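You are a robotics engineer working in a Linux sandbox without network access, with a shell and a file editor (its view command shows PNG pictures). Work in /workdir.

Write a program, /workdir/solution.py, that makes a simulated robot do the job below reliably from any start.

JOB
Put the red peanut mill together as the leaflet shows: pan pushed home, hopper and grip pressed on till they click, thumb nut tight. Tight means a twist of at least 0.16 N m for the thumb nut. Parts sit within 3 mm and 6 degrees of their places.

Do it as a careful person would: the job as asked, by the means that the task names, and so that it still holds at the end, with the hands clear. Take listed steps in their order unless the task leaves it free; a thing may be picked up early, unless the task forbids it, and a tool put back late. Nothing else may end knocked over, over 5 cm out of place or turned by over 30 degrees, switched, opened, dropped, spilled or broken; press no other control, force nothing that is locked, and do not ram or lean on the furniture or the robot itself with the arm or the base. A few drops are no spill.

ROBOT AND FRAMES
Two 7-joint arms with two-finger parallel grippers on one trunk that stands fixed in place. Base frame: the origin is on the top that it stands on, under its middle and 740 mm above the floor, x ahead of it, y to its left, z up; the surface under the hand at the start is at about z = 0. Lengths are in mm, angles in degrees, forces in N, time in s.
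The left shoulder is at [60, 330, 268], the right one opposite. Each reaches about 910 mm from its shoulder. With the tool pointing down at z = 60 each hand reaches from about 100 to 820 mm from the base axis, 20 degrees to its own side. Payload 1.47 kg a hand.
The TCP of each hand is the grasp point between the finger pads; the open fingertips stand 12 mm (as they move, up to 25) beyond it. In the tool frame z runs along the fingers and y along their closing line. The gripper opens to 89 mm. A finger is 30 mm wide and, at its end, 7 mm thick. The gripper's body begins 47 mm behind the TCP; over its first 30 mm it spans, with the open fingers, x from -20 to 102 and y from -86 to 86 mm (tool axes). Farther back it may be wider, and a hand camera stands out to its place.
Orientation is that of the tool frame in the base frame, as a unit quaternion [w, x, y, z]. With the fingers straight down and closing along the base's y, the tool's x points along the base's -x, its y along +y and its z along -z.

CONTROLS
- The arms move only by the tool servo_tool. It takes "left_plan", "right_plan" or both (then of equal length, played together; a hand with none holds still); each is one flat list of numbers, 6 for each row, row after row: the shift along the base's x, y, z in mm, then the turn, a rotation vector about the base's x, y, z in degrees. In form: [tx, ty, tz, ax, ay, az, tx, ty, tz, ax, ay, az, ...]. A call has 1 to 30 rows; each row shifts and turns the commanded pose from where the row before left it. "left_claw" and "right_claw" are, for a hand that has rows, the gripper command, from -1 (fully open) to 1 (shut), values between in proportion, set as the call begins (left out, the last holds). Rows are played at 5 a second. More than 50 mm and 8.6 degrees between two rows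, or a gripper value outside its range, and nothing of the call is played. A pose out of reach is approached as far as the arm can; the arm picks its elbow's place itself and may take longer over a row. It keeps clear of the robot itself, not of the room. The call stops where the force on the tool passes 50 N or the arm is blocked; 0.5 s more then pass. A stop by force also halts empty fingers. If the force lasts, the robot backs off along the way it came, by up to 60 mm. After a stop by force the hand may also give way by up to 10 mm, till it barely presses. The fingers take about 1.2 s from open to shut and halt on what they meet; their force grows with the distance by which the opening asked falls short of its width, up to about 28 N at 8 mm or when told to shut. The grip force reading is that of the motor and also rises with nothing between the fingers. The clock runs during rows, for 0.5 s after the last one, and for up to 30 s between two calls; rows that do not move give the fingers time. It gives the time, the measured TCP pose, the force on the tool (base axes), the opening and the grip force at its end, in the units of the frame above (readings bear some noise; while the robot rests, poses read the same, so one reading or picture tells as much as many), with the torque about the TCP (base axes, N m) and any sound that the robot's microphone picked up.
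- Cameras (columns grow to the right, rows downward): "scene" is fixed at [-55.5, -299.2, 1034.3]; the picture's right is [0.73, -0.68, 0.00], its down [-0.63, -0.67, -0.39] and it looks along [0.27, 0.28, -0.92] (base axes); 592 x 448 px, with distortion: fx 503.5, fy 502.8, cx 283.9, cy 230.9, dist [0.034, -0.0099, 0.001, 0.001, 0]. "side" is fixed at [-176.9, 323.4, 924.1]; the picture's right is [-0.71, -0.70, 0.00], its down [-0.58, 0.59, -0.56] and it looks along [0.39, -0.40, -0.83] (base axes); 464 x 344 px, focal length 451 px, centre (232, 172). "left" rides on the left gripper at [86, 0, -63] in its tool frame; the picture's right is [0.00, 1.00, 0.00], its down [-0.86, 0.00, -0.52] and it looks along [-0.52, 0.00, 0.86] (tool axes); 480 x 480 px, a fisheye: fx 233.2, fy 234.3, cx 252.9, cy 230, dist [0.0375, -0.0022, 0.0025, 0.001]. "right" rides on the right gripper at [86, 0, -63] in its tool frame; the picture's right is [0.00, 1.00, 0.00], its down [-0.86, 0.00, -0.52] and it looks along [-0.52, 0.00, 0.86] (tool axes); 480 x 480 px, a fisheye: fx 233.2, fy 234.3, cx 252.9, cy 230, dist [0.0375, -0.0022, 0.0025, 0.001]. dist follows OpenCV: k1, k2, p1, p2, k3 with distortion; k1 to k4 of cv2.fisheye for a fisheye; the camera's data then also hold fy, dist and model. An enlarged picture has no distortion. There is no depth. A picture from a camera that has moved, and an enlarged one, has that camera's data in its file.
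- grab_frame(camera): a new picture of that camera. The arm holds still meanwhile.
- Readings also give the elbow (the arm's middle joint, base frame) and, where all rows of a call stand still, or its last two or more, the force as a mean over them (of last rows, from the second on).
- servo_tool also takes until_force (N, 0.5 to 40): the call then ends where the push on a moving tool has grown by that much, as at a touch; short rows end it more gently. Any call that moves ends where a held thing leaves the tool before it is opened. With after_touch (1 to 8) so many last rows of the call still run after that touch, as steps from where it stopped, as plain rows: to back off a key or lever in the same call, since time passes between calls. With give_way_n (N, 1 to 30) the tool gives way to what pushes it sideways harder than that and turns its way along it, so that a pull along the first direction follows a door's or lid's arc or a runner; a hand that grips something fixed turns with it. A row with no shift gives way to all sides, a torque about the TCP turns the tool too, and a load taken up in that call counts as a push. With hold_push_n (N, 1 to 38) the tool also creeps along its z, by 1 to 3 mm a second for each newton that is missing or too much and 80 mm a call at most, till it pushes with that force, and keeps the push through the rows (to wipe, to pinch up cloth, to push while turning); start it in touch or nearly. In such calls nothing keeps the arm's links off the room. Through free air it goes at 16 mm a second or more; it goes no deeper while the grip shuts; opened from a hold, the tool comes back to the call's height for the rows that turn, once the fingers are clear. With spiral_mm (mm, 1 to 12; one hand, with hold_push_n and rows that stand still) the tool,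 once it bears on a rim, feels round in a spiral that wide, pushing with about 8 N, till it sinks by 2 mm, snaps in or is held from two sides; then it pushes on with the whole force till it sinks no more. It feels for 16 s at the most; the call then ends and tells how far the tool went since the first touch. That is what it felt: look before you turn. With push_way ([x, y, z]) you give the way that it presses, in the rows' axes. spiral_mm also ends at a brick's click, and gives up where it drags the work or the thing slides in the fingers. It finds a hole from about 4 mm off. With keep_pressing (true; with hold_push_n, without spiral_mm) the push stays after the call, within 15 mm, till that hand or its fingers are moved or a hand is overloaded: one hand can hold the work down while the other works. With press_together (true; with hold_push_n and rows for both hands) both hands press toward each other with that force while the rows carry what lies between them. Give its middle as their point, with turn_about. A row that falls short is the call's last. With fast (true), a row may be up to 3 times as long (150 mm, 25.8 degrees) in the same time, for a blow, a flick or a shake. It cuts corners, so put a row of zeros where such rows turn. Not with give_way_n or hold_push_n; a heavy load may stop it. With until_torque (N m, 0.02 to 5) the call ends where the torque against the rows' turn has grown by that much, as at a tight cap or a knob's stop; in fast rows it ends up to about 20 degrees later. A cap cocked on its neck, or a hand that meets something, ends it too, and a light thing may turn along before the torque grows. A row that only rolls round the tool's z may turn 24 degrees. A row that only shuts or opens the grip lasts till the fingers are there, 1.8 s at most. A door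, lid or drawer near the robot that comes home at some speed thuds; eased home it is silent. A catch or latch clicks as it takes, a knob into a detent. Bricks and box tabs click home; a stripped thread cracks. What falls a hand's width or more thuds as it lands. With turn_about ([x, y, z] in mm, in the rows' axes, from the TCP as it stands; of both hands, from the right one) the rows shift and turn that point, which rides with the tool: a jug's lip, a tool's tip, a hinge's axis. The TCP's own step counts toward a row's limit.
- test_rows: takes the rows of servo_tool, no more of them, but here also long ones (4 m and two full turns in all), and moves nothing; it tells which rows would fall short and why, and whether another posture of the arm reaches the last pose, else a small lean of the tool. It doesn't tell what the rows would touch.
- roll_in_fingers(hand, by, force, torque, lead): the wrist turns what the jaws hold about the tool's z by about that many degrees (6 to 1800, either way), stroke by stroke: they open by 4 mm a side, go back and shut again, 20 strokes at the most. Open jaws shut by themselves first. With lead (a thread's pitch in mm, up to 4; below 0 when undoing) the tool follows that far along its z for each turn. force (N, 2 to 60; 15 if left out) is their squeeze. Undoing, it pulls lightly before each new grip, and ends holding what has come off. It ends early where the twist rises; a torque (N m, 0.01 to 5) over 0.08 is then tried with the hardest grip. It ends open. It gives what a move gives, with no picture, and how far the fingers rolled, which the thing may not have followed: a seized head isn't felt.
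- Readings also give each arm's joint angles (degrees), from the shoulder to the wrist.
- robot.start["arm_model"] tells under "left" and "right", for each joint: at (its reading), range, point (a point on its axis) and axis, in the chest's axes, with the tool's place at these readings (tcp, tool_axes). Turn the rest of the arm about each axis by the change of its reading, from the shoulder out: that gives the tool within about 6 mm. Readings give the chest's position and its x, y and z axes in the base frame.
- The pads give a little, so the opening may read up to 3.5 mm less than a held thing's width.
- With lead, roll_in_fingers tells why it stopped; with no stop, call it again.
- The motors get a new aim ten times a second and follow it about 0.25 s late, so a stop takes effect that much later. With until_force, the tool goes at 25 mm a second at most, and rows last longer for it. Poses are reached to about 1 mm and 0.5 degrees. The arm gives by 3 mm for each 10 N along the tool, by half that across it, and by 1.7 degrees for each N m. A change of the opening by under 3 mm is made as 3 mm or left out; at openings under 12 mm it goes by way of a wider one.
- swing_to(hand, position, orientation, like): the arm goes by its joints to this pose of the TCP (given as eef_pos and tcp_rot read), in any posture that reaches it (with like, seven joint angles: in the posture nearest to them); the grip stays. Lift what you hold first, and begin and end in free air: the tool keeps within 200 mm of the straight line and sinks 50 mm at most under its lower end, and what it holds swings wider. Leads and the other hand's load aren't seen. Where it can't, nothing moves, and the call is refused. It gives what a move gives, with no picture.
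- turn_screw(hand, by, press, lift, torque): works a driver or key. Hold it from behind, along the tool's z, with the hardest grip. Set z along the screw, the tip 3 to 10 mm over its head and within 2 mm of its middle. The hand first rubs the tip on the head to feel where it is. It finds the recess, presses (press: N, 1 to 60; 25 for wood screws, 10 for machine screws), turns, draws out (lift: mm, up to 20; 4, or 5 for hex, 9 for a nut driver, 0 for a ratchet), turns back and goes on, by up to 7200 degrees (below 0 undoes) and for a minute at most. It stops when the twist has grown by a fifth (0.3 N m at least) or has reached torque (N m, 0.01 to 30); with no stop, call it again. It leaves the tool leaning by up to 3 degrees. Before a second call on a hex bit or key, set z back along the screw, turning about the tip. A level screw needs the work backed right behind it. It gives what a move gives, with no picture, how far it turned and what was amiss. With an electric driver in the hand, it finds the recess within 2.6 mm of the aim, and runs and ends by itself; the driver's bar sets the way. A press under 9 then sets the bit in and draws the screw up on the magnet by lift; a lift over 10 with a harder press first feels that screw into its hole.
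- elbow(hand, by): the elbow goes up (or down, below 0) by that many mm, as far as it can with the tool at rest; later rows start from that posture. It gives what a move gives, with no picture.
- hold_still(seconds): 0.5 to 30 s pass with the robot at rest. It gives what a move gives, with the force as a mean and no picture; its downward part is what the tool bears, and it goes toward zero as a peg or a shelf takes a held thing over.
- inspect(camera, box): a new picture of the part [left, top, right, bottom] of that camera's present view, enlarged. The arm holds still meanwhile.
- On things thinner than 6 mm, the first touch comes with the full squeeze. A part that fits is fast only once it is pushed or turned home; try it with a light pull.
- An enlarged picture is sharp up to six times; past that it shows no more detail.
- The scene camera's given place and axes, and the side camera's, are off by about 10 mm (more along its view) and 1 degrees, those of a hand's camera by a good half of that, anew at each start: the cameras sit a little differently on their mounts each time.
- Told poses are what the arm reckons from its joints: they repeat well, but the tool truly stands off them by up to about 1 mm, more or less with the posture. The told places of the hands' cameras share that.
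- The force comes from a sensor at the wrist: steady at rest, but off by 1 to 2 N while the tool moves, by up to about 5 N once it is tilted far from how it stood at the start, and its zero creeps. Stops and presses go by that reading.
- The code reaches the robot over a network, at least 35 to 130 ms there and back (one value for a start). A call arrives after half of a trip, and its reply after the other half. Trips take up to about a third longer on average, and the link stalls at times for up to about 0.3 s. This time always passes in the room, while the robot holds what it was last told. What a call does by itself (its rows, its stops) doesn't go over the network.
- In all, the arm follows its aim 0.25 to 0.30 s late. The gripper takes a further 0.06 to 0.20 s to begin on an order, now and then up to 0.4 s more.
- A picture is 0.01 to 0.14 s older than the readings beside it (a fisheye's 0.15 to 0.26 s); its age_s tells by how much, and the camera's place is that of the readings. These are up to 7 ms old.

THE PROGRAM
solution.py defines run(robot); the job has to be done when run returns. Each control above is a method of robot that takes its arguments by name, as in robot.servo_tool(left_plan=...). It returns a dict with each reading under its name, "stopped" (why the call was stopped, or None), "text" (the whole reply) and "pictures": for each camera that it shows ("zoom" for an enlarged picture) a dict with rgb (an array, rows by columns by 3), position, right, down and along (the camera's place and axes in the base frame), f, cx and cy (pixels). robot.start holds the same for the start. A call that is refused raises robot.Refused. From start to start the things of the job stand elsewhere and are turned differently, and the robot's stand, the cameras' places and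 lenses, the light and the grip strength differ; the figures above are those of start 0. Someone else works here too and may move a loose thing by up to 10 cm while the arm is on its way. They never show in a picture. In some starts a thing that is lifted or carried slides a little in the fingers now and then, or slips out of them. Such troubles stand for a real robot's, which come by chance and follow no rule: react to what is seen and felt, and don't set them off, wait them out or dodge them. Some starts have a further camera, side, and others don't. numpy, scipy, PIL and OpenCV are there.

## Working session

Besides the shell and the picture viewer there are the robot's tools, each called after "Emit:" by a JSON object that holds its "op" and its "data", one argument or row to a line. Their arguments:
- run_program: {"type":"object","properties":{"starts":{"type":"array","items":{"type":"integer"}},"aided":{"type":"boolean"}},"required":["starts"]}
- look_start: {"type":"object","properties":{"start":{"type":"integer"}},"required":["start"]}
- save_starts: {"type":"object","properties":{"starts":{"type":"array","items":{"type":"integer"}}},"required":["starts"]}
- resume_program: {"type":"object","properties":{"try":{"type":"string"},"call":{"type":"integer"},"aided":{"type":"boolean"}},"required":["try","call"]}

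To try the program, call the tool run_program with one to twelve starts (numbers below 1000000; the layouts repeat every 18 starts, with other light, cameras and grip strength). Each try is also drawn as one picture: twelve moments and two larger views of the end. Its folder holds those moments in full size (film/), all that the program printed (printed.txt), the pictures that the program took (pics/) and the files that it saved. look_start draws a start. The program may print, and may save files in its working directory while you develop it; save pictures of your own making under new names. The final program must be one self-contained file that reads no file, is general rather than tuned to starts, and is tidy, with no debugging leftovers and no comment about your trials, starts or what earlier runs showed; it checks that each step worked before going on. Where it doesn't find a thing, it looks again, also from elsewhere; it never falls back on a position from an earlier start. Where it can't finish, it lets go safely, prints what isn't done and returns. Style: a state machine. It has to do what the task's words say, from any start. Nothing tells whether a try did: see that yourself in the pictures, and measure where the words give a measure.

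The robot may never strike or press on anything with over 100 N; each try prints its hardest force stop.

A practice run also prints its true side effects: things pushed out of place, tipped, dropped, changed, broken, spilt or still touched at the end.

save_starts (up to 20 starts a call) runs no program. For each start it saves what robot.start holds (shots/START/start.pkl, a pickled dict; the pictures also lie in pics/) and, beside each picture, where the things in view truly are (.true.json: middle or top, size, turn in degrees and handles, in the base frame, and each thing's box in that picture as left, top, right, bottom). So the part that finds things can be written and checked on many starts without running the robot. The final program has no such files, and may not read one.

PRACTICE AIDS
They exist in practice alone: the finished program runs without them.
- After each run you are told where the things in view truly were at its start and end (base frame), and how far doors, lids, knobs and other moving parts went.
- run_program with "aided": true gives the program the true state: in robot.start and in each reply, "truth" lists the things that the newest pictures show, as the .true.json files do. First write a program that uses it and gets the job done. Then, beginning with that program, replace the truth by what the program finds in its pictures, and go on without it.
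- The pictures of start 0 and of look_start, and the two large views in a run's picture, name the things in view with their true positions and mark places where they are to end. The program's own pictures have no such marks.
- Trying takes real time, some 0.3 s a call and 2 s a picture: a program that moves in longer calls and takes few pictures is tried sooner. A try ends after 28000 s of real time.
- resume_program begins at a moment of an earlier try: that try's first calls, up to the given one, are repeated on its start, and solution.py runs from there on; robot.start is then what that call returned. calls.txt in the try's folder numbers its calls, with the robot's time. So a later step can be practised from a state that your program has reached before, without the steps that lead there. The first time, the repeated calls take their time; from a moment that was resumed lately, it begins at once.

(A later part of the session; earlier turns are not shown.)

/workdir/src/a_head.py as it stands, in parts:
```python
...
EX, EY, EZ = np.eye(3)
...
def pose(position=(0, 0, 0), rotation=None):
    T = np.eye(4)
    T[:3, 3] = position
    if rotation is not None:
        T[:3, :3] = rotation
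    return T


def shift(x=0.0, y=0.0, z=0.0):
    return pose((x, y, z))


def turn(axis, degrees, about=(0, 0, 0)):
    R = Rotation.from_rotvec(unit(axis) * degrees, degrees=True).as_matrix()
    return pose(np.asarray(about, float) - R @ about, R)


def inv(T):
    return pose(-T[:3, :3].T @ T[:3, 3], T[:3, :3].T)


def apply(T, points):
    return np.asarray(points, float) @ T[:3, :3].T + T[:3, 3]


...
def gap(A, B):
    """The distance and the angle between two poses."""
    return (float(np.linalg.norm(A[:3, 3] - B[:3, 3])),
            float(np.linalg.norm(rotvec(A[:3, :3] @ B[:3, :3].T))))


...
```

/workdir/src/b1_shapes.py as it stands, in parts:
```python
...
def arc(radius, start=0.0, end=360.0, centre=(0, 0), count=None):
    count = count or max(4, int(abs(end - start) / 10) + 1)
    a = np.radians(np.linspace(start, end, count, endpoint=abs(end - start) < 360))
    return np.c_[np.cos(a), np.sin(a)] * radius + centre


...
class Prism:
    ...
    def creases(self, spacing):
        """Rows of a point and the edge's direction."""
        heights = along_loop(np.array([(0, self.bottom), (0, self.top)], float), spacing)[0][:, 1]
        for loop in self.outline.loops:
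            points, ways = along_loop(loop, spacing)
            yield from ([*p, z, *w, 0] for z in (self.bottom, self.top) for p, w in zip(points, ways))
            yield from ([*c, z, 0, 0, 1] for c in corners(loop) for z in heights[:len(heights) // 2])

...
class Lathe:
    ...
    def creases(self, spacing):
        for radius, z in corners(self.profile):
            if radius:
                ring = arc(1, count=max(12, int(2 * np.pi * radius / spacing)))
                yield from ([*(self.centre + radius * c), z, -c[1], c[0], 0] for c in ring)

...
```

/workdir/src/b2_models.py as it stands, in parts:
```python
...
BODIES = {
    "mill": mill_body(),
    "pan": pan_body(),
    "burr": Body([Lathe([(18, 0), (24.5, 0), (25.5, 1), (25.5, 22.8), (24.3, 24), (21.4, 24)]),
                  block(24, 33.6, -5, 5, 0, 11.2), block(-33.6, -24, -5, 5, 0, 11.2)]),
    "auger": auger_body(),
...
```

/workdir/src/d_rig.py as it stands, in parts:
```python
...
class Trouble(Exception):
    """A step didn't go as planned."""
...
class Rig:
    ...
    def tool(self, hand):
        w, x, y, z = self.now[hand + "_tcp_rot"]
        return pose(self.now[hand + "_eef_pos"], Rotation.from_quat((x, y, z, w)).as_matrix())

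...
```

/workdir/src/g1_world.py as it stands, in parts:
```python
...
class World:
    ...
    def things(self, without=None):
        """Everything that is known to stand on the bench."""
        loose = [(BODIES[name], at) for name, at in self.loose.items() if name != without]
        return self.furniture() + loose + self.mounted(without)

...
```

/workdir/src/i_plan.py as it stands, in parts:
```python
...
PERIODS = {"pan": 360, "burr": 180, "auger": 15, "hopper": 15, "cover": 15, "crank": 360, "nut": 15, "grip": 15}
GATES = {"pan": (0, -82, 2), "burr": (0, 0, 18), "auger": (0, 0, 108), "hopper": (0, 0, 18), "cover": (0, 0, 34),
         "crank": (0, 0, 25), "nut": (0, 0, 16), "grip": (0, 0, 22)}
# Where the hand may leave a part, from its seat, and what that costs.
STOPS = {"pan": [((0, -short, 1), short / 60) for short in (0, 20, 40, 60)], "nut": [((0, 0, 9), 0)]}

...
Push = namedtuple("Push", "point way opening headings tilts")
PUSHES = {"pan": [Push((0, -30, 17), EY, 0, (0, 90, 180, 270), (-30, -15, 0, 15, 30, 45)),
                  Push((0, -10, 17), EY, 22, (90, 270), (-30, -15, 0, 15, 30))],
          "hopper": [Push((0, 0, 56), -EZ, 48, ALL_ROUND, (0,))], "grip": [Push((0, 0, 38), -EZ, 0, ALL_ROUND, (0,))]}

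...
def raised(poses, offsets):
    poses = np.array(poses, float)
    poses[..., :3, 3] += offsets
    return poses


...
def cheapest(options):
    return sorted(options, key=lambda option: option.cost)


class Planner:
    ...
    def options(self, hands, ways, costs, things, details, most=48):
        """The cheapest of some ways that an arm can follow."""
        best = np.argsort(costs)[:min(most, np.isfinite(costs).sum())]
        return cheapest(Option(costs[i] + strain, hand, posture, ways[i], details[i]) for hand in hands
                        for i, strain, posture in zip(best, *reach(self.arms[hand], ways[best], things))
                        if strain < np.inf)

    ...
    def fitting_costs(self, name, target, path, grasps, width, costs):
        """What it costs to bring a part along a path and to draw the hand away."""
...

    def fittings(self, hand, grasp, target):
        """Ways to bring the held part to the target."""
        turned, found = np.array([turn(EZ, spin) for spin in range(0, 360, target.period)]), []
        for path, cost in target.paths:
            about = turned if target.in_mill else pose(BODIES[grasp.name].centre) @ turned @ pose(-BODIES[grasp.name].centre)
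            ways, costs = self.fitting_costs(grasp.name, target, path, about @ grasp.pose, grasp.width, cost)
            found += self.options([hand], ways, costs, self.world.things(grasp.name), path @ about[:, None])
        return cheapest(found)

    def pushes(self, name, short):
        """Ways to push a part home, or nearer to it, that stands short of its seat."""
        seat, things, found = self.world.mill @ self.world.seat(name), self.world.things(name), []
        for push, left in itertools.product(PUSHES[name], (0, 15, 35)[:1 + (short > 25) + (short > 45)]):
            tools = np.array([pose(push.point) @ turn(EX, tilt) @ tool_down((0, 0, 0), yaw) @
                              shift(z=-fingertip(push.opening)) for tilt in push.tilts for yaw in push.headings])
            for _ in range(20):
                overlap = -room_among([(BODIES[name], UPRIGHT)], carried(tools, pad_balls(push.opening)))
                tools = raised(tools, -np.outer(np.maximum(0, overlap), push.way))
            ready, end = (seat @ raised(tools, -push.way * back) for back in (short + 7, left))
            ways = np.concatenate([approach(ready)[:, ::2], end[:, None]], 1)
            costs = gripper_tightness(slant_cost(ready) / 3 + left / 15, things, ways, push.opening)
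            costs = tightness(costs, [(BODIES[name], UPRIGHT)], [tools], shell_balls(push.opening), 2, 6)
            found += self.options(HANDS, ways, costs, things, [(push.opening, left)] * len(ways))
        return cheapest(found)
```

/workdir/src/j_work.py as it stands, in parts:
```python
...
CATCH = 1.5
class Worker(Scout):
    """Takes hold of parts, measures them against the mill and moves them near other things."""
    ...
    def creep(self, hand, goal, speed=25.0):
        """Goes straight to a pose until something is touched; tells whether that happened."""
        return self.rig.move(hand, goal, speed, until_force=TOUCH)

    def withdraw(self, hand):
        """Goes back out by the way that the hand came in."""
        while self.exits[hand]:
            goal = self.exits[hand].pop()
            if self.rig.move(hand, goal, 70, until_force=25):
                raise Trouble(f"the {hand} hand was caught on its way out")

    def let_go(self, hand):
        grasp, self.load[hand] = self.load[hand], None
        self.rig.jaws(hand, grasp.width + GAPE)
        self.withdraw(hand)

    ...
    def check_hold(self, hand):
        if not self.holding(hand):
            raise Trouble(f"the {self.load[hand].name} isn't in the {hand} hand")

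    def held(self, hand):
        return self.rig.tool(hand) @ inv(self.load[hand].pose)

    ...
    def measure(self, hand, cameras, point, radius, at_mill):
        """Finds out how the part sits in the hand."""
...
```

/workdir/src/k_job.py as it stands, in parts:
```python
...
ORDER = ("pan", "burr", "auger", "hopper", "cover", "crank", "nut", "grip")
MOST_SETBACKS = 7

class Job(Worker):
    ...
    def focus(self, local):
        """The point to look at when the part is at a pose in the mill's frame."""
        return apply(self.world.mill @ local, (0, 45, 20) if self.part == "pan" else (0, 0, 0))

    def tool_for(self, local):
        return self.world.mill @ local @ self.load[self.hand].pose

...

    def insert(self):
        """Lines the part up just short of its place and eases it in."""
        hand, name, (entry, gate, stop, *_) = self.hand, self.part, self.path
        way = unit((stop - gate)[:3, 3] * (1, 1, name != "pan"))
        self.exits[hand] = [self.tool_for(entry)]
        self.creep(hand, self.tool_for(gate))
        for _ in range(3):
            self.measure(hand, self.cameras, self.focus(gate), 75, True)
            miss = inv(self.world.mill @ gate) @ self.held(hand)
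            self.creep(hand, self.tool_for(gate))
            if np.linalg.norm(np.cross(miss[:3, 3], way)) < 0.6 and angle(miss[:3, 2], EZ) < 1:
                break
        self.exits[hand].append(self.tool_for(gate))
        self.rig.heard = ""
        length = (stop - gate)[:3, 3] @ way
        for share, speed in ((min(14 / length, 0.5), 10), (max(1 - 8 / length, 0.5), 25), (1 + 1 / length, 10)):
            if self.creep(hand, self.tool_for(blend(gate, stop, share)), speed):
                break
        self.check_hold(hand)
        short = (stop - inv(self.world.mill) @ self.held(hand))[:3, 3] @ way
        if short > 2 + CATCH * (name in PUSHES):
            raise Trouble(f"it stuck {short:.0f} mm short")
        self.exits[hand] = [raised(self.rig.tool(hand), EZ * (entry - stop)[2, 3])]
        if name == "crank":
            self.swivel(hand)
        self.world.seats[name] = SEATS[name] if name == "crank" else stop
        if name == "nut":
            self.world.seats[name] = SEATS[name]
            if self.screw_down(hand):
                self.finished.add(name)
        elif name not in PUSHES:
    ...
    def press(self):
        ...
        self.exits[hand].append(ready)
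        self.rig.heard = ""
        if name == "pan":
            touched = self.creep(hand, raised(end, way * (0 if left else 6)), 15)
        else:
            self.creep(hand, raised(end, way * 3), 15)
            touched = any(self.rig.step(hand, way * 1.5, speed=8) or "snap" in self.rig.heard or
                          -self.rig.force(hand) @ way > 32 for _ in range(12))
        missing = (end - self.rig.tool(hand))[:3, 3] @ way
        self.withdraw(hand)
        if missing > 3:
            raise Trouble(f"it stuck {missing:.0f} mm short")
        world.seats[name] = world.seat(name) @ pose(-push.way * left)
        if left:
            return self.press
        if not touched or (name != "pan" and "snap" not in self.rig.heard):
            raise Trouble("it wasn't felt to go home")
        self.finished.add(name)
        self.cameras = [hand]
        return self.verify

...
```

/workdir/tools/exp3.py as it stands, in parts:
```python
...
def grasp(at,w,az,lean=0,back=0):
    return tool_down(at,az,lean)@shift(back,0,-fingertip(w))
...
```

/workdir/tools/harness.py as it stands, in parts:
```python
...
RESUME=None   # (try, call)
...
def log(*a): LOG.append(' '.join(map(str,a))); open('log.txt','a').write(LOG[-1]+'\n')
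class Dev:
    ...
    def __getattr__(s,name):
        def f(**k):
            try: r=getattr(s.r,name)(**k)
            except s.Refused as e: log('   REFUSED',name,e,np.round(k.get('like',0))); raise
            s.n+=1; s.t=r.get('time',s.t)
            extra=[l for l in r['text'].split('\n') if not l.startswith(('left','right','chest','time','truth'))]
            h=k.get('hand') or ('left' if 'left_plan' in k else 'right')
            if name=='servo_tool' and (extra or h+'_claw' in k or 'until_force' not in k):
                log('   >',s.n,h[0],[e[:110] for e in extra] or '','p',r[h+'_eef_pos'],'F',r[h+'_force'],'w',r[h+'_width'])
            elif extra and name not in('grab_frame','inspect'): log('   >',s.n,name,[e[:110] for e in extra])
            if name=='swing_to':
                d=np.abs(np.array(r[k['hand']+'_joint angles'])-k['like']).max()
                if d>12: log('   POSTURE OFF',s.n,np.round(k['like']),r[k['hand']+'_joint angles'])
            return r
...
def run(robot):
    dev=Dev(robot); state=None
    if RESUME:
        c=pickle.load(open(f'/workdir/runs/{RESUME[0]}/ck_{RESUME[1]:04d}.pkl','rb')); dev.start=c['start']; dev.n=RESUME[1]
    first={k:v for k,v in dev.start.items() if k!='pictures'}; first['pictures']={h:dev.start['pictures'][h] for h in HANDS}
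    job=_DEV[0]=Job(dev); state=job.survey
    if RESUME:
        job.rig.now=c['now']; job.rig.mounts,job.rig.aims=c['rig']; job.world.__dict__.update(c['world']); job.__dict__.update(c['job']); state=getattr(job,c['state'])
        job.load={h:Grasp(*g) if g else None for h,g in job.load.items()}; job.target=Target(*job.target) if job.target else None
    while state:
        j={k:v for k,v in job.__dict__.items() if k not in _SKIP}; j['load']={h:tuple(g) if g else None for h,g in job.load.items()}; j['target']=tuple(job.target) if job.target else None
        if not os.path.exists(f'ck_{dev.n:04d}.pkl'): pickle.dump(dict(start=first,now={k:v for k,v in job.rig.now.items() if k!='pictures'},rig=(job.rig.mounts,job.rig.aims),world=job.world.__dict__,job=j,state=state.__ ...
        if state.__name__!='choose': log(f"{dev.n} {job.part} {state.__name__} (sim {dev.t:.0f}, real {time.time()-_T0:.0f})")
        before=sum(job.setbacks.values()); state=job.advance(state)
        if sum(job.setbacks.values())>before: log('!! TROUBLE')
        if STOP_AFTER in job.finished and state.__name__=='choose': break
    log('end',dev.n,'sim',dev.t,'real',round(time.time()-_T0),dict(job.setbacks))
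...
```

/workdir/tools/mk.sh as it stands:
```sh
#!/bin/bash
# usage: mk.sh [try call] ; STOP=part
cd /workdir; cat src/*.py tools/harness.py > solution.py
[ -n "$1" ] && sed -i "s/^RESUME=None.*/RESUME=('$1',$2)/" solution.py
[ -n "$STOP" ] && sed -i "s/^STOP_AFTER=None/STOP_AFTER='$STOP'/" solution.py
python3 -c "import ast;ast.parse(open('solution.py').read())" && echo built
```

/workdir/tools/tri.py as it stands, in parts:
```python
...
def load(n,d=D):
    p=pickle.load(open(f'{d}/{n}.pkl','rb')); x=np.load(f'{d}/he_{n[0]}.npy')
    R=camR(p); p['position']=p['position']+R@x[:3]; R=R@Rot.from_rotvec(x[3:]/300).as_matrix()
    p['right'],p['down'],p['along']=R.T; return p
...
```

Emit:
{"op": "run_program", "data": {
  "starts": [1,4]
}}

```text
start 1: the program ran to its end; ended at 324 s after 207 calls; force stops 0; side effects: pm ring is still touched; picture: runs/023_start1/film.png
truly, at the start (base frame, mm): peanut mill middle [279.0, 64.0, 90.0], turned -94.0 degrees; catch pan middle [256.0, 202.0, 26.0], turned 51.0 degrees; ring burr middle [226.0, -110.0, 20.0], turned 179.0 degrees; auger middle [285.0, -304.0, 15.0], turned -13.0 degrees; hopper cover middle [368.0, 298.0, 17.0], turned -7.0 degrees; crank middle [452.0, -94.0, 21.0], turned -82.0 degrees; hopper middle [283.0, 349.0, 36.0], turned -138.0 degrees; thumb nut middle [464.0, 184.0, 16.0], turned 37.0 degrees; crank grip middle [437.0, -341.0, 14.0], turned 117.0 degrees; mill leaflet middle [611.0, 8.0, 133.0], turned -91.0 degrees; mill board middle [329.0, 61.0, 12.0], turned -94.0 degrees
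truly, at the end (base frame, mm): peanut mill middle [279.0, 64.0, 90.0], turned -94.0 degrees; catch pan middle [282.0, 64.0, 36.0], turned -94.0 degrees; ring burr middle [299.0, 62.0, 204.0], turned 84.0 degrees; auger middle [285.0, -304.0, 15.0], turned -13.0 degrees; hopper cover middle [368.0, 298.0, 17.0], turned -7.0 degrees; crank middle [452.0, -94.0, 21.0], turned -82.0 degrees; hopper middle [283.0, 349.0, 36.0], turned -138.0 degrees; thumb nut middle [464.0, 184.0, 16.0], turned 37.0 degrees; crank grip middle [437.0, -341.0, 14.0], turned 117.0 degrees; mill board middle [329.0, 61.0, 12.0], turned -94.0 degrees; mill leaflet middle [611.0, 8.0, 133.0], turned -91.0 degrees
burr, insert: it stuck 7 mm short
burr, carry: no way was found
burr, carry: no way was found
burr, carry: no way was found
burr, carry: no way was found
burr, carry: no way was found
burr, carry: no way was found
Not done: burr, auger, hopper, cover, crank, nut, grip

start 4: the program ran to its end; ended at 638 s after 380 calls; force stops 0; side effects: none; picture: runs/023_start4/film.png
truly, at the start (base frame, mm): peanut mill middle [278.0, 34.0, 90.0], turned -94.0 degrees; catch pan middle [351.0, 189.0, 26.0], turned 64.0 degrees; ring burr middle [169.0, 193.0, 12.0], turned 135.0 degrees; auger middle [430.0, -213.0, 54.0], turned -13.0 degrees; hopper cover middle [385.0, 289.0, 17.0], turned -92.0 degrees; crank middle [233.0, -65.0, 21.0], turned 7.0 degrees; hopper middle [262.0, 307.0, 36.0], turned 17.0 degrees; thumb nut middle [451.0, 274.0, 16.0], turned -56.0 degrees; crank grip middle [221.0, -188.0, 22.0], turned 112.0 degrees; mill leaflet middle [605.0, -7.0, 133.0], turned -91.0 degrees; mill board middle [328.0, 31.0, 12.0], turned -94.0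 degrees
truly, at the end (base frame, mm): peanut mill middle [282.0, 30.0, 90.0], turned -95.0 degrees; catch pan middle [284.0, 29.0, 36.0], turned -95.0 degrees; ring burr middle [302.0, 28.0, 82.0], turned 85.0 degrees; auger middle [302.0, 28.0, 116.0], turned 32.0 degrees; hopper cover middle [386.0, 287.0, 17.0], turned -92.0 degrees; crank middle [234.0, -67.0, 21.0], turned 7.0 degrees; hopper middle [302.0, 28.0, 110.0], turned -3.0 degrees; thumb nut middle [452.0, 272.0, 16.0], turned -56.0 degrees; crank grip middle [222.0, -189.0, 22.0], turned 112.0 degrees; mill board middle [330.0, 29.0, 12.0], turned -94.0 degrees; mill leaflet middle [605.0, -7.0, 133.0], turned -91.0 degrees
hopper, press: the left hand was caught on its way out
hopper, press: the left hand was caught on its way out
hopper, press: the left hand was caught on its way out
hopper, press: the left hand was caught on its way out
hopper, press: the left hand was caught on its way out
hopper, press: the left hand was caught on its way out
hopper, press: the left hand was caught on its way out
Not done: hopper, cover, crank, nut, grip
```

```bash
cd /workdir && cut -c1-210 runs/023_start1/log.txt | head -62
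```

```text
0 None survey (sim 0, real 0)
   examine 65 pan [0.51, 0.59] n1098 [256.1 202.8  26. ] tilt 1 yaw 51 
   examine 71 hopper [0.64, 0.65] n594 [283.4 349.3  36.9] tilt 0 yaw -0 
   examine 77 cover [0.68, 0.69] n672 [368.2 298.4  18.7] tilt 0 yaw -0 
   examine 84 crank [0.57, 0.65] n732 [451.7 -93.9  21.6] tilt 0 yaw -82 
   examine 90 burr [0.67, 0.63] n920 [ 226.2 -109.5   20.9] tilt 0 yaw 179 
   examine 96 auger [0.52, 0.63] n369 [ 285.3 -303.8   16.1] tilt 90 yaw 71 
   examine 102 nut [0.66, 0.7] n343 [464.6 184.   17.8] tilt 0 yaw -0 
   examine 108 grip [0.61, 0.71] n441 [ 437.2 -340.9   14.4] tilt 84 yaw -48 
108 pan pick (sim 158, real 136)
   > 109 r  p [443.4, -321.3, 159.6] F [0.5, 0.3, 0.3] w 27.9
   begin right cost 2.0 w14 yaw 90 lean 0 at [ -0.  -24.   35.6] q [71, 18, -6, 103, 2, 58, 103]
   confirm 113 pan [0.71] n515 [ 0.5 -0.4  0.2] [-0.  -0.5 -0.1] 
   confirm 116 pan [0.63] n318 [ 0.2 -0.5 -0.1] [-0.3 -0.1  0.2] 
   > 118 r  p [292.0, 172.9, 43.0] F [0.5, 0.2, 0.1] w 13.9
120 pan carry (sim 185, real 156)
   begin right cost 0.8 to [ -0. -59.  11.] in_mill True q [79, -10, -2, 128, 0, 62, -99]
   measure 126 pan [0.46, 0.52] n570 [-0.1 -0.2  1.6] [0.2 0.  0.1] [0.57/210 [ 0.3 -0.7  0.2]] [0.53/384 [ 0.4 -0.  -0.2]]
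126 pan insert (sim 195, real 167)
   measure 131 pan [0.52, 0.52] n515 [ 0.   0.4 -0.1] [ 0.1 -0.2 -0. ] [0.00/0 [-0.  0.  0.]] [0.62/255 [-0.1  0.3 -0.6]]
   measure 135 pan [0.47, 0.54] n516 [ 0.   0.2 -0.2] [ 0.1 -0.  -0. ] [0.00/0 [-0.  0.  0.]] [0.62/254 [-0.2  0.3 -0.7]]
   measure 139 pan [0.46, 0.54] n515 [-0.   0.  -0.1] [0.1 0.  0. ] [0.00/0 [-0.  0.  0.]] [0.62/254 [-0.1  0.3 -0.6]]
   > 144 r  p [218.5, 68.3, 53.5] F [0.2, 0.3, 0.1] w 27.9
145 pan verify (sim 226, real 200)
   verify 148 pan [0.7, 0.55] n477 [-0.3  1.9 -1. ] [ 0.6 -0.1 -0.3] [0.53/373 [-0.3 -0.1  0.9]] [0.57/372 [0.2 0.5 0.1]]
148 pan press (sim 226, real 202)
   > 149 r  p [217.7, 68.4, 226.3] F [0.2, 0.2, 0.1] w 0.0
   begin right cost 0.5 (0, 0) q [74, -7, -2, 131, 0, 55, -104]
   > 152 r ['stopped in row 11 (right hand): the force on the tool changed by as much as was asked; the commanded pose now '] p [214.7, 68.1, 59.4] F [-0.5, 0.1, 0.4] w 0.0
154 pan verify (sim 246, real 217)
   verify 156 pan [0.62] n204 [ 0.3 -0.5  0.4] [ 0.3 -0.3  0.1] [0.63/264 [-0.  -0.3  0.3]]
156 burr pick (sim 247, real 218)
   > 157 r  p [187.0, 70.2, 186.9] F [0.5, 0.2, 0.0] w 65.3
   begin right cost 3.7 w51 yaw 120 lean 45 at [ 2.6 -4.5 40.1] q [82, -6, -5, 138, -28, 87, -29]
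   confirm 160 burr [0.62] n466 [-1.4 -0.6 -0.2] [-0.   0.3 -0.1] 
   confirm 163 burr [0.61] n423 [ 0.3 -0.1 -0.1] [ 0.2 -0.1  0.1] 
   > 165 r  p [224.1, -103.2, 48.6] F [1.3, 0.2, 0.1] w 50.3
167 burr carry (sim 270, real 239)
   begin right cost 1.3 to [ 0.  0. 62.] in_mill True q [50, 35, -2, 71, 18, 116, 23]
   measure 177 burr [0.65, 0.49] n756 [ 0.2 -0.7  1. ] [0.  0.1 0.6] [0.55/404 [ 0.6  0.1 -0.9]] [0.53/700 [-0.2  1.  -0.3]]
177 burr insert (sim 285, real 261)
   measure 181 burr [0.61, 0.57] n711 [-0.2 -0.1 -0.5] [-0.3 -0.5 -0.1] [0.60/261 [-0.2 -0.1 -0.1]] [0.52/478 [-0.6  0.7  0.5]]
   measure 185 burr [0.62, 0.57] n710 [-0.2  0.3 -0.3] [0.5 0.7 0. ] [0.60/263 [ 0.1 -0.9 -0.1]] [0.52/481 [-0.2  0.2  0.2]]
   measure 189 burr [0.6, 0.58] n714 [ 0.3 -0.4  0.3] [-0.6 -0.6  0. ] [0.61/263 [ 0.4 -0.3 -0.1]] [0.53/482 [-0.1  0.5  0.1]]
   > 193 r ['stopped in row 5 (right hand): the force on the tool changed by as much as was asked; the commanded pose now l'] p [302.7, 65.1, 116.6] F [-1.1, -0.1, -1.4] w 50.3
  PRINT burr, insert: it stuck 7 mm short
!! TROUBLE
193 burr recover (sim 301, real 283)
195 burr carry (sim 307, real 290)
   POSTURE OFF 197 [ 29. -55. -20.  99.   1. 104. -86.] [-1.2, -46.8, -17.2, 98.4, 18.1, 108.1, -105.6]
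   begin right cost 1.5 to [ 1.1 -0.2 62. ] in_mill True q [50, 35, -3, 72, 18, 115, 23]
   POSTURE OFF 202 [ 29. -55. -21.  99.   1. 104. -86.] [-1.1, -46.1, -17.3, 97.9, 18.1, 108.4, -105.9]
   measure 207 burr [0.58, 0.47] n601 [  6.8 -11.4  -4.6] [-19.5 -10.9  -1.6] [0.55/404 [-0.1 -0.9 -0.6]] [0.53/701 [-0.9  0.2 -0.2]]
207 burr carry (sim 324, real 310)
  PRINT burr, carry: no way was found
!! TROUBLE
207 burr recover (sim 324, real 310)
207 burr carry (sim 324, real 310)
  PRINT burr, carry: no way was found
!! TROUBLE
207 burr recover (sim 324, real 310)
207 burr carry (sim 324, real 310)
```

```bash
cd /workdir && cut -c1-210 runs/023_start4/log.txt | sed -n '10,125p'
```

```text
109 pan pick (sim 170, real 140)
   > 110 r  p [193.4, -159.2, 204.9] F [-0.1, -0.3, 0.2] w 28.1
   begin right cost 2.8 w14 yaw 90 lean -15 at [ -0.  -24.   42.2] q [70, 27, -11, 91, -12, 62, 92]
   confirm 114 pan [0.67] n525 [ 0.7 -0.8  0.2] [-0.1 -0.3  0.2] 
   confirm 117 pan [0.58] n343 [-0.2 -0.1  0.1] [-0.1 -0.1  0.1] 
   > 119 r  p [393.4, 168.0, 49.9] F [0.2, -0.1, 0.4] w 14.1
121 pan carry (sim 196, real 162)
   begin right cost 1.3 to [  0. -79.  11.] in_mill True q [74, -13, -5, 130, 14, 68, -113]
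   measure 127 pan [0.39, 0.58] n524 [ 0.1 -0.3  1.2] [0.3 0.7 0.2] [0.59/96 [0.7 0.4 0.2]] [0.59/335 [0.4 0.3 0.1]]
127 pan insert (sim 206, real 175)
   measure 132 pan [0.41, 0.58] n531 [ 0.2  0.5 -0.5] [ 0.4 -0.8  0.1] [0.00/0 [ 0. -0.  0.]] [0.66/178 [0.5 0.2 0.3]]
   measure 136 pan [0.39, 0.59] n530 [ 0.1 -0.3 -0.4] [-0.  -0.1  0.1] [0.00/0 [ 0. -0.  0.]] [0.66/177 [0.5 0.2 0.3]]
   measure 140 pan [0.41, 0.59] n529 [-0.1  0.4  0.3] [0.1 0.1 0.3] [0.00/0 [ 0. -0.  0.]] [0.66/177 [0.5 0.2 0.3]]
   > 145 r  p [196.5, 40.4, 61.3] F [0.0, 0.2, 0.0] w 28.1
146 pan verify (sim 235, real 202)
   verify 149 pan [0.73, 0.62] n587 [ 0.2  0.5 -0.8] [ 0.1 -0.2 -0.1] [0.56/206 [1.1 0.4 0.6]] [0.64/205 [0.5 0.2 0.2]]
149 pan press (sim 236, real 205)
   > 150 r  p [196.7, 40.2, 234.2] F [-0.1, 0.1, 0.2] w 0.0
   begin right cost 0.7 (0, 0) q [78, -13, -5, 137, -1, 55, -11]
   > 154 r ['stopped in row 18 (right hand): the force on the tool changed by as much as was asked; the commanded pose now '] p [216.0, 39.3, 59.8] F [-1.0, 0.0, 0.3] w 0.0
156 pan verify (sim 262, real 224)
   verify 158 pan [0.48] n227 [ 0.7 -0.4 -0.1] [0.5 0.1 0.1] [0.48/501 [0.1 0.4 0.7]]
158 burr pick (sim 263, real 225)
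   > 159 l  p [342.2, 404.7, 369.6] F [0.5, 0.3, 0.2] w 64.8
   begin left cost 3.8 w51 yaw 135 lean 45 at [ 3.6 -3.6 40.1] q [75, -16, -4, 147, -14, 92, -13]
   confirm 163 burr [0.68] n455 [ 0.8 -0.  -0.5] [ 0.2 -0.1  0. ] 
   confirm 166 burr [0.57] n404 [-0.2  0.1  0.1] [-0.   0.1 -0.3] 
   > 168 l  p [169.1, 187.9, 40.6] F [-1.3, -0.5, 0.1] w 50.7
170 burr carry (sim 288, real 248)
   begin left cost 1.1 to [ 0.  0. 62.] in_mill True q [80, -4, -5, 127, -40, 83, -49]
   measure 179 burr [0.67, 0.56] n711 [ 0.1 -0.4  0.2] [ 0.2 -0.   0.7] [0.47/370 [-1.3  0.1 -0.1]] [0.44/584 [-0.8 -0.2 -0.4]]
179 burr insert (sim 299, real 262)
   measure 183 burr [0.72, 0.63] n695 [ 0.1  0.1 -0.4] [ 0.2  0.3 -0. ] [0.48/367 [0.1 0.1 0.4]] [0.51/422 [ 0.6 -0.4 -0.4]]
   measure 187 burr [0.71, 0.63] n697 [-0. -0.  0.] [0. 0. 0.] [0.49/370 [-0.   0.2  0.4]] [0.51/426 [ 0.5 -0.2 -0.5]]
   measure 191 burr [0.71, 0.62] n696 [-0.  0. -0.] [-0. -0.  0.] [0.48/370 [0.  0.3 0.4]] [0.50/427 [ 0.5 -0.1 -0.4]]
   > 196 l  p [294.1, 29.3, 110.7] F [-1.1, 0.0, 0.1] w 65.5
197 burr verify (sim 323, real 289)
   verify 200 burr [0.62, 0.57] n814 [-0.1  0.3  0.4] [-0.1 -0.1 -0.5] [0.46/428 [-0.5 -0.1 -0. ]] [0.50/510 [ 0.6  0.  -0.2]]
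200 auger pick (sim 324, real 292)
   > 201 r  p [342.3, 63.5, 323.5] F [0.3, -0.2, 0.3] w 32.9
   begin right cost 0.8 w19 yaw -165 lean 0 at [ 0.   0.  82.7] q [30, -15, -11, 134, -4, 61, 6]
   confirm 204 auger [0.59] n109 [-0.5 -0.5  0.1] [-0.2  0.2 -0. ] 
   confirm 207 auger [0.66] n107 [-0.1 -0.1  0.1] [ 0.1 -0.   0. ] 
   > 209 r  p [430.3, -212.5, 90.5] F [0.3, -0.2, 0.8] w 17.8
211 auger carry (sim 349, real 315)
   begin right cost 0.1 to [ 0.  0. 62.] in_mill True q [64, -8, -7, 118, -1, 70, 2]
   measure 218 auger [0.49, 0.57] n238 [-0.6 -0.1  0.5] [0.1 0.4 0. ] [0.50/930 [ 0.7 -0.1  0.2]] [0.48/767 [ 0.8  0.9 -0.1]]
218 auger insert (sim 358, real 326)
   measure 222 auger [0.57, 0.53] n235 [ 0.2  0.1 -0. ] [ 0.1  0.2 -0. ] [0.50/880 [-0.1 -0.4  0.3]] [0.58/328 [-0.2  0.5  0.2]]
   > 227 r  p [298.9, 33.0, 152.4] F [0.3, -0.1, 0.4] w 33.3
228 auger verify (sim 378, real 346)
   verify 231 auger [0.6, 0.61] n175 [0.8 0.  0.2] [-0.1 -0.7 -0. ] [0.54/789 [ 0.5 -0.3  0.6]] [0.52/593 [0.3 1.1 0.4]]
231 hopper pick (sim 379, real 349)
   > 232 r  p [298.6, 32.8, 274.1] F [0.4, -0.1, 0.2] w 73.3
   begin right cost 1.6 w59 yaw -105 lean 0 at [ 0.   0.  58.4] q [75, 44, -5, 58, 3, 78, -4]
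   confirm 236 hopper [0.75] n307 [0.4 0.4 0.1] [ 0.1 -0.1  0. ] 
   confirm 239 hopper [0.74] n299 [-0.3  0.1  0. ] [ 0.1 -0.   0. ] 
   > 241 r  p [261.5, 306.9, 67.0] F [0.4, -0.1, 0.6] w 58.1
243 hopper carry (sim 407, real 374)
   begin right cost 0.1 to [ 0.  0. 74.] in_mill True q [64, -7, -7, 121, -1, 66, 2]
   measure 248 hopper [0.66, 0.72] n520 [-0.7 -0.   0.4] [-0.1  0.5  0. ] [0.48/766 [-0.2 -0.6  0.4]] [0.47/698 [-0.5 -0.2 -0.2]]
248 hopper insert (sim 412, real 382)
   measure 252 hopper [0.65, 0.63] n534 [-0.6  0.3 -0. ] [0.1 0.1 0. ] [0.50/467 [ 0.3 -0.1  0.6]] [0.50/468 [ 0.1  0.2 -0.2]]
   measure 256 hopper [0.63, 0.63] n534 [ 0.   0.  -0.1] [ 0. -0. -0.] [0.51/462 [0.2 0.  0.6]] [0.51/455 [-0.   0.2 -0.2]]
   measure 260 hopper [0.65, 0.63] n524 [ 0.1 -0.1 -0.2] [0.1 0.  0. ] [0.52/483 [0.2 0.  0.8]] [0.51/492 [ 0.   0.3 -0.1]]
   > 265 r  p [298.2, 32.5, 142.0] F [0.4, 0.0, 0.5] w 73.3
266 hopper verify (sim 437, real 412)
   verify 269 hopper [0.79, 0.73] n526 [-0.7  0.2  1.7] [0.2 0.1 0. ] [0.52/546 [-0.  -0.2  0.9]] [0.49/346 [-0.1  0.1 -0.5]]
269 hopper press (sim 438, real 415)
   > 270 l  p [394.2, 191.9, 271.9] F [3.1, -0.1, 1.0] w 48.5
   begin left cost 0.1 (48, 0) q [59, -19, -7, 125, -2, 74, 4]
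   > 275 l  p [298.3, 31.4, 161.9] F [-2.1, 2.5, 8.6] w 48.8
   > 276 l  p [299.3, 31.0, 160.8] F [-1.4, 1.7, 9.0] w 51.1
   > 277 l  p [299.1, 30.7, 162.1] F [-1.6, 3.5, 13.5] w 45.1
   > 278 l  p [299.4, 30.6, 161.9] F [-1.8, 3.4, 16.7] w 45.5
   > 279 l  p [299.8, 30.4, 161.9] F [-2.0, 3.4, 18.3] w 45.9
   > 280 l ['heard: snap'] p [298.9, 31.1, 160.9] F [-5.2, 7.3, 21.1] w 45.9
   > 281 l ['stopped in row 2 (left hand): the held thing left the tool; the commanded pose is now the measured one'] p [298.4, 32.7, 165.6] F [0.4, -0.3, 0.2] w 48.5
  PRINT hopper, press: the left hand was caught on its way out
!! TROUBLE
281 hopper recover (sim 459, real 436)
282 hopper press (sim 465, real 438)
   begin left cost 0.1 (48, 0) q [59, -19, -7, 125, -2, 74, 4]
   > 286 l  p [298.6, 32.1, 160.9] F [-1.7, 2.4, 7.1] w 48.8
   > 287 l  p [298.6, 31.9, 160.9] F [-2.5, 3.3, 9.1] w 48.8
   > 288 l  p [298.9, 30.8, 159.4] F [-2.2, 2.1, 10.6] w 52.5
   > 289 l  p [299.0, 30.8, 160.9] F [-3.5, 4.0, 14.3] w 45.9
   > 290 l  p [299.1, 30.7, 160.8] F [-4.8, 5.6, 18.3] w 46.2
   > 291 l  p [299.2, 30.8, 160.7] F [-4.5, 4.7, 19.6] w 46.6
   > 292 l  p [299.3, 30.8, 160.6] F [-5.3, 5.4, 21.7] w 46.6
   > 293 l  p [299.1, 30.5, 160.5] F [-5.6, 6.9, 25.4] w 47.7
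   > 294 l  p [299.3, 30.6, 160.4] F [-7.3, 8.2, 28.0] w 48.1
   > 295 l  p [299.6, 30.6, 159.3] F [-8.2, 9.2, 30.5] w 52.5
   > 296 l  p [299.4, 30.3, 159.0] F [-7.7, 10.1, 34.7] w 53.6
   > 297 l ['stopped in row 2 (left hand): the held thing left the tool; the commanded pose is now the measured one'] p [297.6, 32.7, 164.5] F [0.4, -0.3, 0.3] w 48.5
  PRINT hopper, press: the left hand was caught on its way out
!! TROUBLE
297 hopper recover (sim 485, real 466)
298 hopper press (sim 491, real 469)
   begin left cost 0.1 (48, 0) q [59, -19, -7, 125, -2, 74, 4]
   > 302 l  p [298.6, 31.8, 160.8] F [-1.6, 2.4, 7.2] w 48.8
   > 303 l  p [298.6, 31.7, 160.7] F [-2.3, 3.3, 9.4] w 49.2
   > 304 l  p [298.3, 30.7, 159.5] F [-2.5, 2.6, 11.0] w 50.7
   > 305 l  p [298.5, 30.8, 161.3] F [-1.9, 2.1, 13.0] w 45.1
   > 306 l  p [298.9, 30.3, 161.6] F [-4.2, 4.8, 20.9] w 42.9
   > 307 l  p [299.3, 30.1, 161.2] F [-5.2, 4.7, 20.4] w 43.3
   > 308 l  p [299.3, 29.9, 158.8] F [-4.2, 4.5, 19.9] w 52.5
   > 309 l  p [299.4, 29.8, 161.0] F [-5.2, 4.3, 23.5] w 44.4
   > 310 l  p [299.5, 29.6, 159.6] F [-4.2, 5.6, 26.9] w 49.6
   > 311 l  p [299.6, 29.6, 160.1] F [-7.4, 6.9, 31.1] w 47.7
   > 312 l  p [299.9, 29.0, 158.3] F [-5.0, 4.9, 29.3] w 52.2
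   > 313 l  p [300.4, 28.8, 155.2] F [-4.5, 5.3, 28.3] w 59.9
   > 314 l ['stopped in row 2 (left hand): the held thing left the tool; the commanded pose is now the measured one'] p [297.5, 33.8, 164.2] F [0.5, -0.1, 0.4] w 48.5
  PRINT hopper, press: the left hand was caught on its way out
!! TROUBLE
314 hopper recover (sim 518, real 506)
```

```bash
cd /workdir && python3 - <<'EOF'
import cv2,numpy as np
a=[cv2.imread(f'runs/023_start1/{n}.jpg') for n in ('0189_burr_measure','0207_burr_measure')]
cv2.imwrite('view/a.png',np.vstack(a))
EOF
```

```text
(no output)
```

View /workdir/view/a.png

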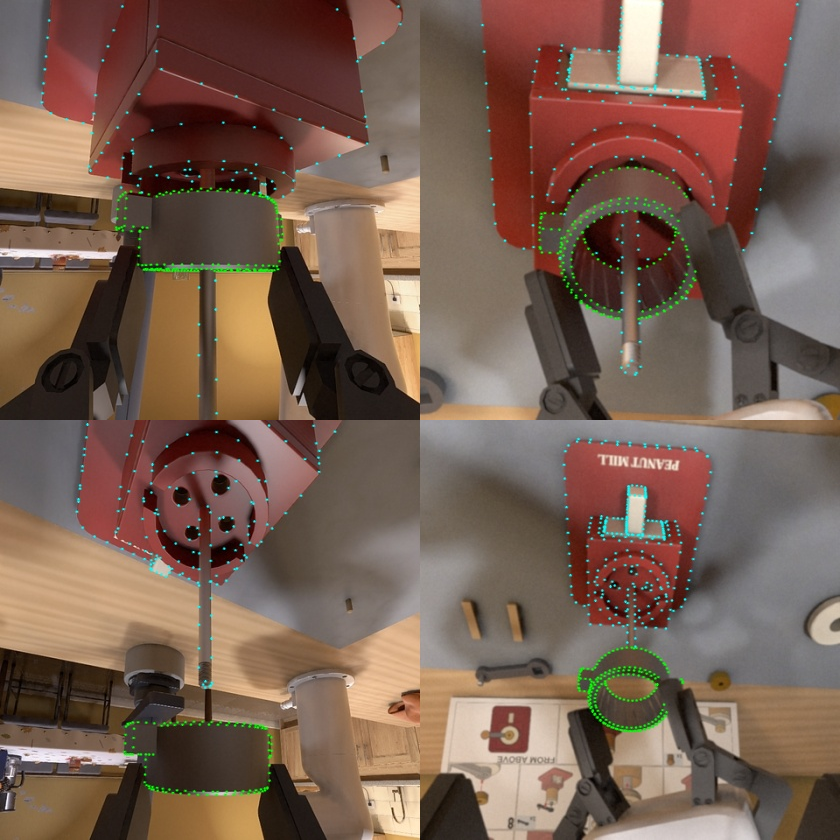

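```bash
cd /workdir && python3 - <<'EOF'
p='/workdir/src/j_work.py'; s=open(p).read()
old=s[s.index("    def withdraw("):s.index("    def let_go(")]
new='''    def ease(self, hand, start, way, distances, limit):
        """Goes from a pose along a direction in small steps, yielding to side forces, until it pushes with
        the limit or something snaps in; tells whether that happened."""
        rig, aside = self.rig, np.zeros(3)
        zero, rig.heard = rig.force(hand), ""
        for distance in distances:
            stopped = rig.move(hand, raised(start, distance * way + aside), 25, until_force=limit + 4)
            force = rig.force(hand) - zero
            if stopped or -force @ way > limit or "snap" in rig.heard:
                return True
            across = force - (force @ way) * way
            aside += 0.1 * across * (np.linalg.norm(across) > 1.5)
        return False

    def withdraw(self, hand):
        """Goes back out by the way that the hand came in."""
        while self.exits[hand]:
            goal = self.exits[hand].pop()
            if all(self.rig.move(hand, goal, until_force=20) for _ in range(2)):
                raise Trouble(f"the {hand} hand was caught on its way out")

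'''
s=s.replace(old,new)
open(p,'w').write(s)

p='/workdir/src/k_job.py'; s=open(p).read()
old=s[s.index("    def insert("):s.index("        self.exits[hand] = [raised(self.rig.tool(hand)")]
new='''    def line_up(self, local):
        """Brings the held part to a pose in the mill's frame, as the cameras see it."""
        for _ in range(3):
            before = self.tool_for(local)
            self.measure(self.hand, self.cameras, self.focus(local), 75, True)
            shifted, turned = gap(self.tool_for(local), before)
            if shifted > 6 or turned > 7:
                raise Trouble("it has shifted in the fingers")
            self.creep(self.hand, self.tool_for(local))
            if shifted < 1 and turned < 1.5:
                break

    def insert(self):
        """Lines the part up just short of its place and eases it in."""
        hand, name, (entry, gate, stop, *_) = self.hand, self.part, self.path
        way = EY if name == "pan" else -EZ
        gate = raised(stop, -way * ((stop - gate)[:3, 3] @ way))

        def short():
            return (stop - inv(self.world.mill) @ self.held(hand))[:3, 3] @ way

        self.exits[hand] = [self.tool_for(entry)]
        self.creep(hand, self.tool_for(gate))
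        self.exits[hand].append(self.tool_for(gate))
        length = back = (stop - gate)[:3, 3] @ way
        for nudge in (0, 0), (0, 0), *arc(0.8, count=4):
            self.line_up(raised(stop, -way * back))
            steps = [d for d in np.arange(-1, back - 1, 2)[::-1] if d < 7 or d > length - 17 or d % 16 == 15]
            aside = np.array([nudge[0] * EX + nudge[1] * np.cross(way, EX)]).sum(0)
            self.ease(hand, self.tool_for(raised(stop, aside)), self.world.mill[:3, :3] @ way, np.negative(steps), 3)
            self.check_hold(hand)
            if short() < 1.5 + CATCH * (name in CLICKS):
                break
            back = min(length, short() + 4)
            self.creep(hand, self.tool_for(raised(stop, -way * back)))
        else:
            raise Trouble("it wouldn't go in")
'''
s=s.replace(old,new)
s=s.replace("aside = np.array([nudge[0] * EX + nudge[1] * np.cross(way, EX)]).sum(0)","aside = nudge[0] * EX + nudge[1] * np.cross(way, EX)")
s=s.replace("CATCH * (name in PUSHES)","CATCH * (name in CLICKS)")
s=s.replace('MOST_SETBACKS = 7','CLICKS = ("hopper", "grip")\nMOST_SETBACKS = 7')
old=s[s.index('        self.rig.heard = ""\n        if name == "pan":'):s.index('        missing = (end')]
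new='''        self.creep(hand, raised(end, -4 * way))
        steps = [0] if left else np.arange(-2, 16, 1.5)
        touched = self.ease(hand, end, way, steps, 28 if name in CLICKS else 4)
'''
s=s.replace(old,new)
s=s.replace('(name != "pan" and "snap" not in self.rig.heard)','(name in CLICKS and "snap" not in self.rig.heard)')
open(p,'w').write(s)

p='/workdir/src/i_plan.py'; s=open(p).read()
s=s.replace('Push((0, 0, 56), -EZ, 48,','Push((0, 0, 56), -EZ, 46,')
s=s.replace('GATES = {"pan": (0, -82, 2)','GATES = {"pan": (0, -82, 1.5)').replace("[((0, -short, 1), short / 60)","[((0, -short, 1.5), short / 60)")
old=s[s.index("    def fittings("):s.index("    def pushes(")]
new='''    def fittings(self, hand, grasp, target):
        """Ways to bring the held part to the target; on the board it may be set down somewhat tilted."""
        body, found = BODIES[grasp.name], []
        turns = np.array([turn(EZ, spin, body.centre * (not target.in_mill)) for spin in range(0, 360, target.period)])
        for (path, cost), tilt in itertools.product(target.paths, (0,) if target.in_mill else (0, -15, 15, -30, 30)):
            lean = turn(grasp.pose[:3, 1], tilt, body.centre)
            about = turns @ shift(z=-apply(lean, body.creases[:, :3])[:, 2].min()) @ lean
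            ways, costs = self.fitting_costs(grasp.name, target, path, about @ grasp.pose, grasp.width, cost + abs(tilt) / 4)
            found += self.options([hand], ways, costs, self.world.things(grasp.name), path @ about[:, None])
        return cheapest(found)

'''
s=s.replace(old,new)
open(p,'w').write(s)

p='/workdir/tools/harness.py'; s=open(p).read()
s=s.replace("_SKIP=(","""_ease=Worker.ease
def _e(self,hand,start,way,distances,limit):
    rig=self.rig; mv=rig.move; rec=[]; f0=rig.force(hand); R=self.world.mill[:3,:3].T
    def move(*a,**k):
        r=mv(*a,**k); d=rig.tool(hand)[:3,3]-start[:3,3]; F=rig.force(hand)-f0
        rec.append(f"{d@way:.1f}:{np.linalg.norm(np.cross(d,way)):.1f}"+(f"/F{-F@way:.0f},{np.linalg.norm(np.cross(F,way)):.0f}" if np.linalg.norm(F)>1.5 else '')); return r
    rig.move=move
    try: return _ease(self,hand,start,way,distances,limit)
    finally: del rig.move; log('   ease',rig.robot.n,' '.join(rec))
Worker.ease=_e
_SKIP=(""")
s=s.replace("(extra or h+'_claw' in k or 'until_force' not in k)","(extra or k.get(h+'_claw')==1)").replace("[e[:110] for e in extra] or ''","[e.replace('the force on the tool changed by as much as was asked','touch').split(';')[0][:110] for e in extra] or ''")
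s=s.replace("""        c=pickle.load(open(f'/workdir/runs/{RESUME[0]}""","""        c=pickle.load(open(f'/workdir/runs/{RESUME[0]}""")
open(p,'w').write(s)
EOF
tools/mk.sh 023_start1 177
```

```text
built
```

Emit:
{"op": "resume_program", "data": {
  "try": "023_start1",
  "call": 177
}}

```text
start 1: the program ran to its end; ended at 737 s after 352 calls; force stops 0; side effects: none; picture: runs/024_start1/film.png
truly, at the start (base frame, mm): peanut mill middle [279.0, 64.0, 90.0], turned -94.0 degrees; catch pan middle [256.0, 202.0, 26.0], turned 51.0 degrees; ring burr middle [226.0, -110.0, 20.0], turned 179.0 degrees; auger middle [285.0, -304.0, 15.0], turned -13.0 degrees; hopper cover middle [368.0, 298.0, 17.0], turned -7.0 degrees; crank middle [452.0, -94.0, 21.0], turned -82.0 degrees; hopper middle [283.0, 349.0, 36.0], turned -138.0 degrees; thumb nut middle [464.0, 184.0, 16.0], turned 37.0 degrees; crank grip middle [437.0, -341.0, 14.0], turned 117.0 degrees; mill leaflet middle [611.0, 8.0, 133.0], turned -91.0 degrees; mill board middle [329.0, 61.0, 12.0], turned -94.0 degrees
truly, at the end (base frame, mm): peanut mill middle [279.0, 64.0, 90.0], turned -94.0 degrees; catch pan middle [282.0, 64.0, 36.0], turned -94.0 degrees; ring burr middle [300.0, 63.0, 82.0], turned 86.0 degrees; auger middle [300.0, 64.0, 116.0], turned -128.0 degrees; hopper cover middle [368.0, 298.0, 17.0], turned -7.0 degrees; crank middle [452.0, -94.0, 21.0], turned -82.0 degrees; hopper middle [283.0, 349.0, 36.0], turned -138.0 degrees; thumb nut middle [464.0, 184.0, 16.0], turned 37.0 degrees; crank grip middle [437.0, -341.0, 14.0], turned 117.0 degrees; mill leaflet middle [611.0, 8.0, 133.0], turned -91.0 degrees; mill board middle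 [329.0, 61.0, 12.0], turned -94.0 degrees
auger, verify: it doesn't sit in its place
auger, pick: the auger isn't where it was
auger, seek: it wasn't found
auger, seek: it wasn't found
auger, seek: it wasn't found
auger, seek: it wasn't found
auger, seek: it wasn't found
Not done: auger, hopper, cover, crank, nut, grip
```

```bash
cd /workdir && cut -c1-250 runs/024_start1/log.txt | head -50
```

```text
177 burr insert (sim 0, real 167)
   measure 181 burr [0.59, 0.58] n714 [-0.2 -0.1 -0.7] [-0.4 -0.4 -0.1] [0.61/261 [-0.2 -0.1  0. ]] [0.53/478 [-0.7  0.8  0.5]]
   ease 191 -15.1:1.2 -12.9:0.4 -11.3:0.3 -8.4:0.3 -7.1:0.3 -4.7:0.3 -3.0:0.7 -1.5:0.5 -0.5:0.4/F4,2
193 burr verify (sim 307, real 188)
   verify 196 burr [0.63, 0.51] n804 [-0.3  0.4  0.5] [-0.1 -0.1 -0.5] [0.56/383 [ 0.3 -1.  -0.7]] [0.54/572 [-0.4  0.4  0.4]]
196 auger pick (sim 308, real 190)
   begin right cost 4.4 w19 yaw -30 lean 90 at [-18.8  10.9  76. ] q [8, -12, -14, 140, 2, 81, -82]
   confirm 200 auger [0.55] n204 [0.6 0.5 0.1] [-0.  -0.   0.1] 
   confirm 203 auger [0.51] n206 [-0.4  0.   0.2] [ 0.   0.  -0.1] 
   > 205 r  p [288.9, -335.6, 34.9] F [0.6, 0.1, 0.5] w 18.4
207 auger carry (sim 331, real 208)
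   begin right cost 2.9 to [ 0.  0. 62.] in_mill True q [27, 16, -4, 123, 76, 103, 39]
   measure 214 auger [0.41, 0.43] n243 [-2.1 -1.3  0.2] [-0.3  0.1 -0.2] [0.00/0 [-0.  0.  0.]] [0.46/1052 [-0.   0.6  0.6]]
214 auger insert (sim 342, real 220)
   measure 218 auger [0.37, 0.51] n244 [-0.2  0.3  0. ] [ 0.3  0.1 -0. ] [0.00/0 [-0.  0.  0.]] [0.44/870 [-0.   0.6  0.7]]
   ease 223 -105.6:0.8 -103.2:0.4 -101.1:0.5 -99.4:0.2/F3,2
   measure 227 auger [0.4, 0.52] n239 [ 0.2 -0.2 -0. ] [-0.  -0.1  0. ] [0.00/0 [-0.  0.  0.]] [0.45/869 [0.  0.6 0.9]]
   ease 242 -100.9:0.2 -98.7:0.2 -96.6:0.5 -95.5:1.1 -92.4:0.3/F0,1 -79.3:0.6 -62.4:0.2/F0,3 -46.8:0.5 -31.2:0.3/F1,3 -15.0:0.6 -4.7:0.8 -3.3:0.6 -1.4:0.6 0.9:0.8
244 auger verify (sim 374, real 255)
   verify 247 auger [0.13, 0.51] n142 [0.7 0.4 2.8] [ 1.6 -0.1  0. ] [0.00/0 [-0.  0.  0.]] [0.48/825 [-0.2  0.9  0.6]]
  PRINT auger, verify: it doesn't sit in its place
!! TROUBLE
247 auger recover (sim 374, real 258)
247 auger seek (sim 374, real 258)
   examine 261 auger [0.18, 0.26] n248 [ 402.2 -119.    14.9] tilt 79 yaw -159 
   examine 267 auger [0.0, 0.52] n98 [434.  -21.2  46.8] tilt 1 yaw 0 
267 auger pick (sim 401, real 279)
   begin right cost 0.9 w19 yaw -135 lean 0 at [ 0.   0.  82.7] q [49, 3, -9, 117, 0, 59, -5]
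   confirm 270 auger [0.24] n66 [3.2 5.2 0. ] [-0.4  0.2  0.1] 
  PRINT auger, pick: the auger isn't where it was
!! TROUBLE
270 auger recover (sim 408, real 286)
270 auger seek (sim 408, real 286)
   examine 282 auger [0.19, 0.1] n260 [ 459.  -198.    15.5] tilt 78 yaw -138 
   examine 288 auger [0.27] n76 [493.9  85.7  53.6] tilt 15 yaw 1 
   examine 320 auger [0.13, 0.14] n331 [ 465.  -207.5   13.7] tilt 95 yaw -91 
   examine 327 auger [0.47, 0.12] n101 [422.6 -82.5  29.1] tilt 31 yaw 179 
   examine 333 auger [0.01, 0.35] n94 [ 462.5 -162.9   42.4] tilt 5 yaw -0 
   examine 339 auger [0.37, 0.22] n111 [337.  362.3  10.8] tilt 81 yaw 22 
  PRINT auger, seek: it wasn't found
!! TROUBLE
339 auger recover (sim 494, real 353)
339 auger seek (sim 494, real 353)
   examine 370 auger [0.09, 0.16] n194 [ 92.6 377.7  55.1] tilt 11 yaw -0 
   examine 376 auger [0.18, 0.1] n260 [295.8 393.4  49.5] tilt 12 yaw -0 
   examine 382 auger [0.07, 0.38] n235 [471.4 -37.2  49.6] tilt 13 yaw 1 
   examine 388 auger [0.26, 0.2] n235 [ 436.1 -236.1   44.2] tilt 16 yaw -0 
  PRINT auger, seek: it wasn't found
!! TROUBLE
388 auger recover (sim 555, real 400)
```

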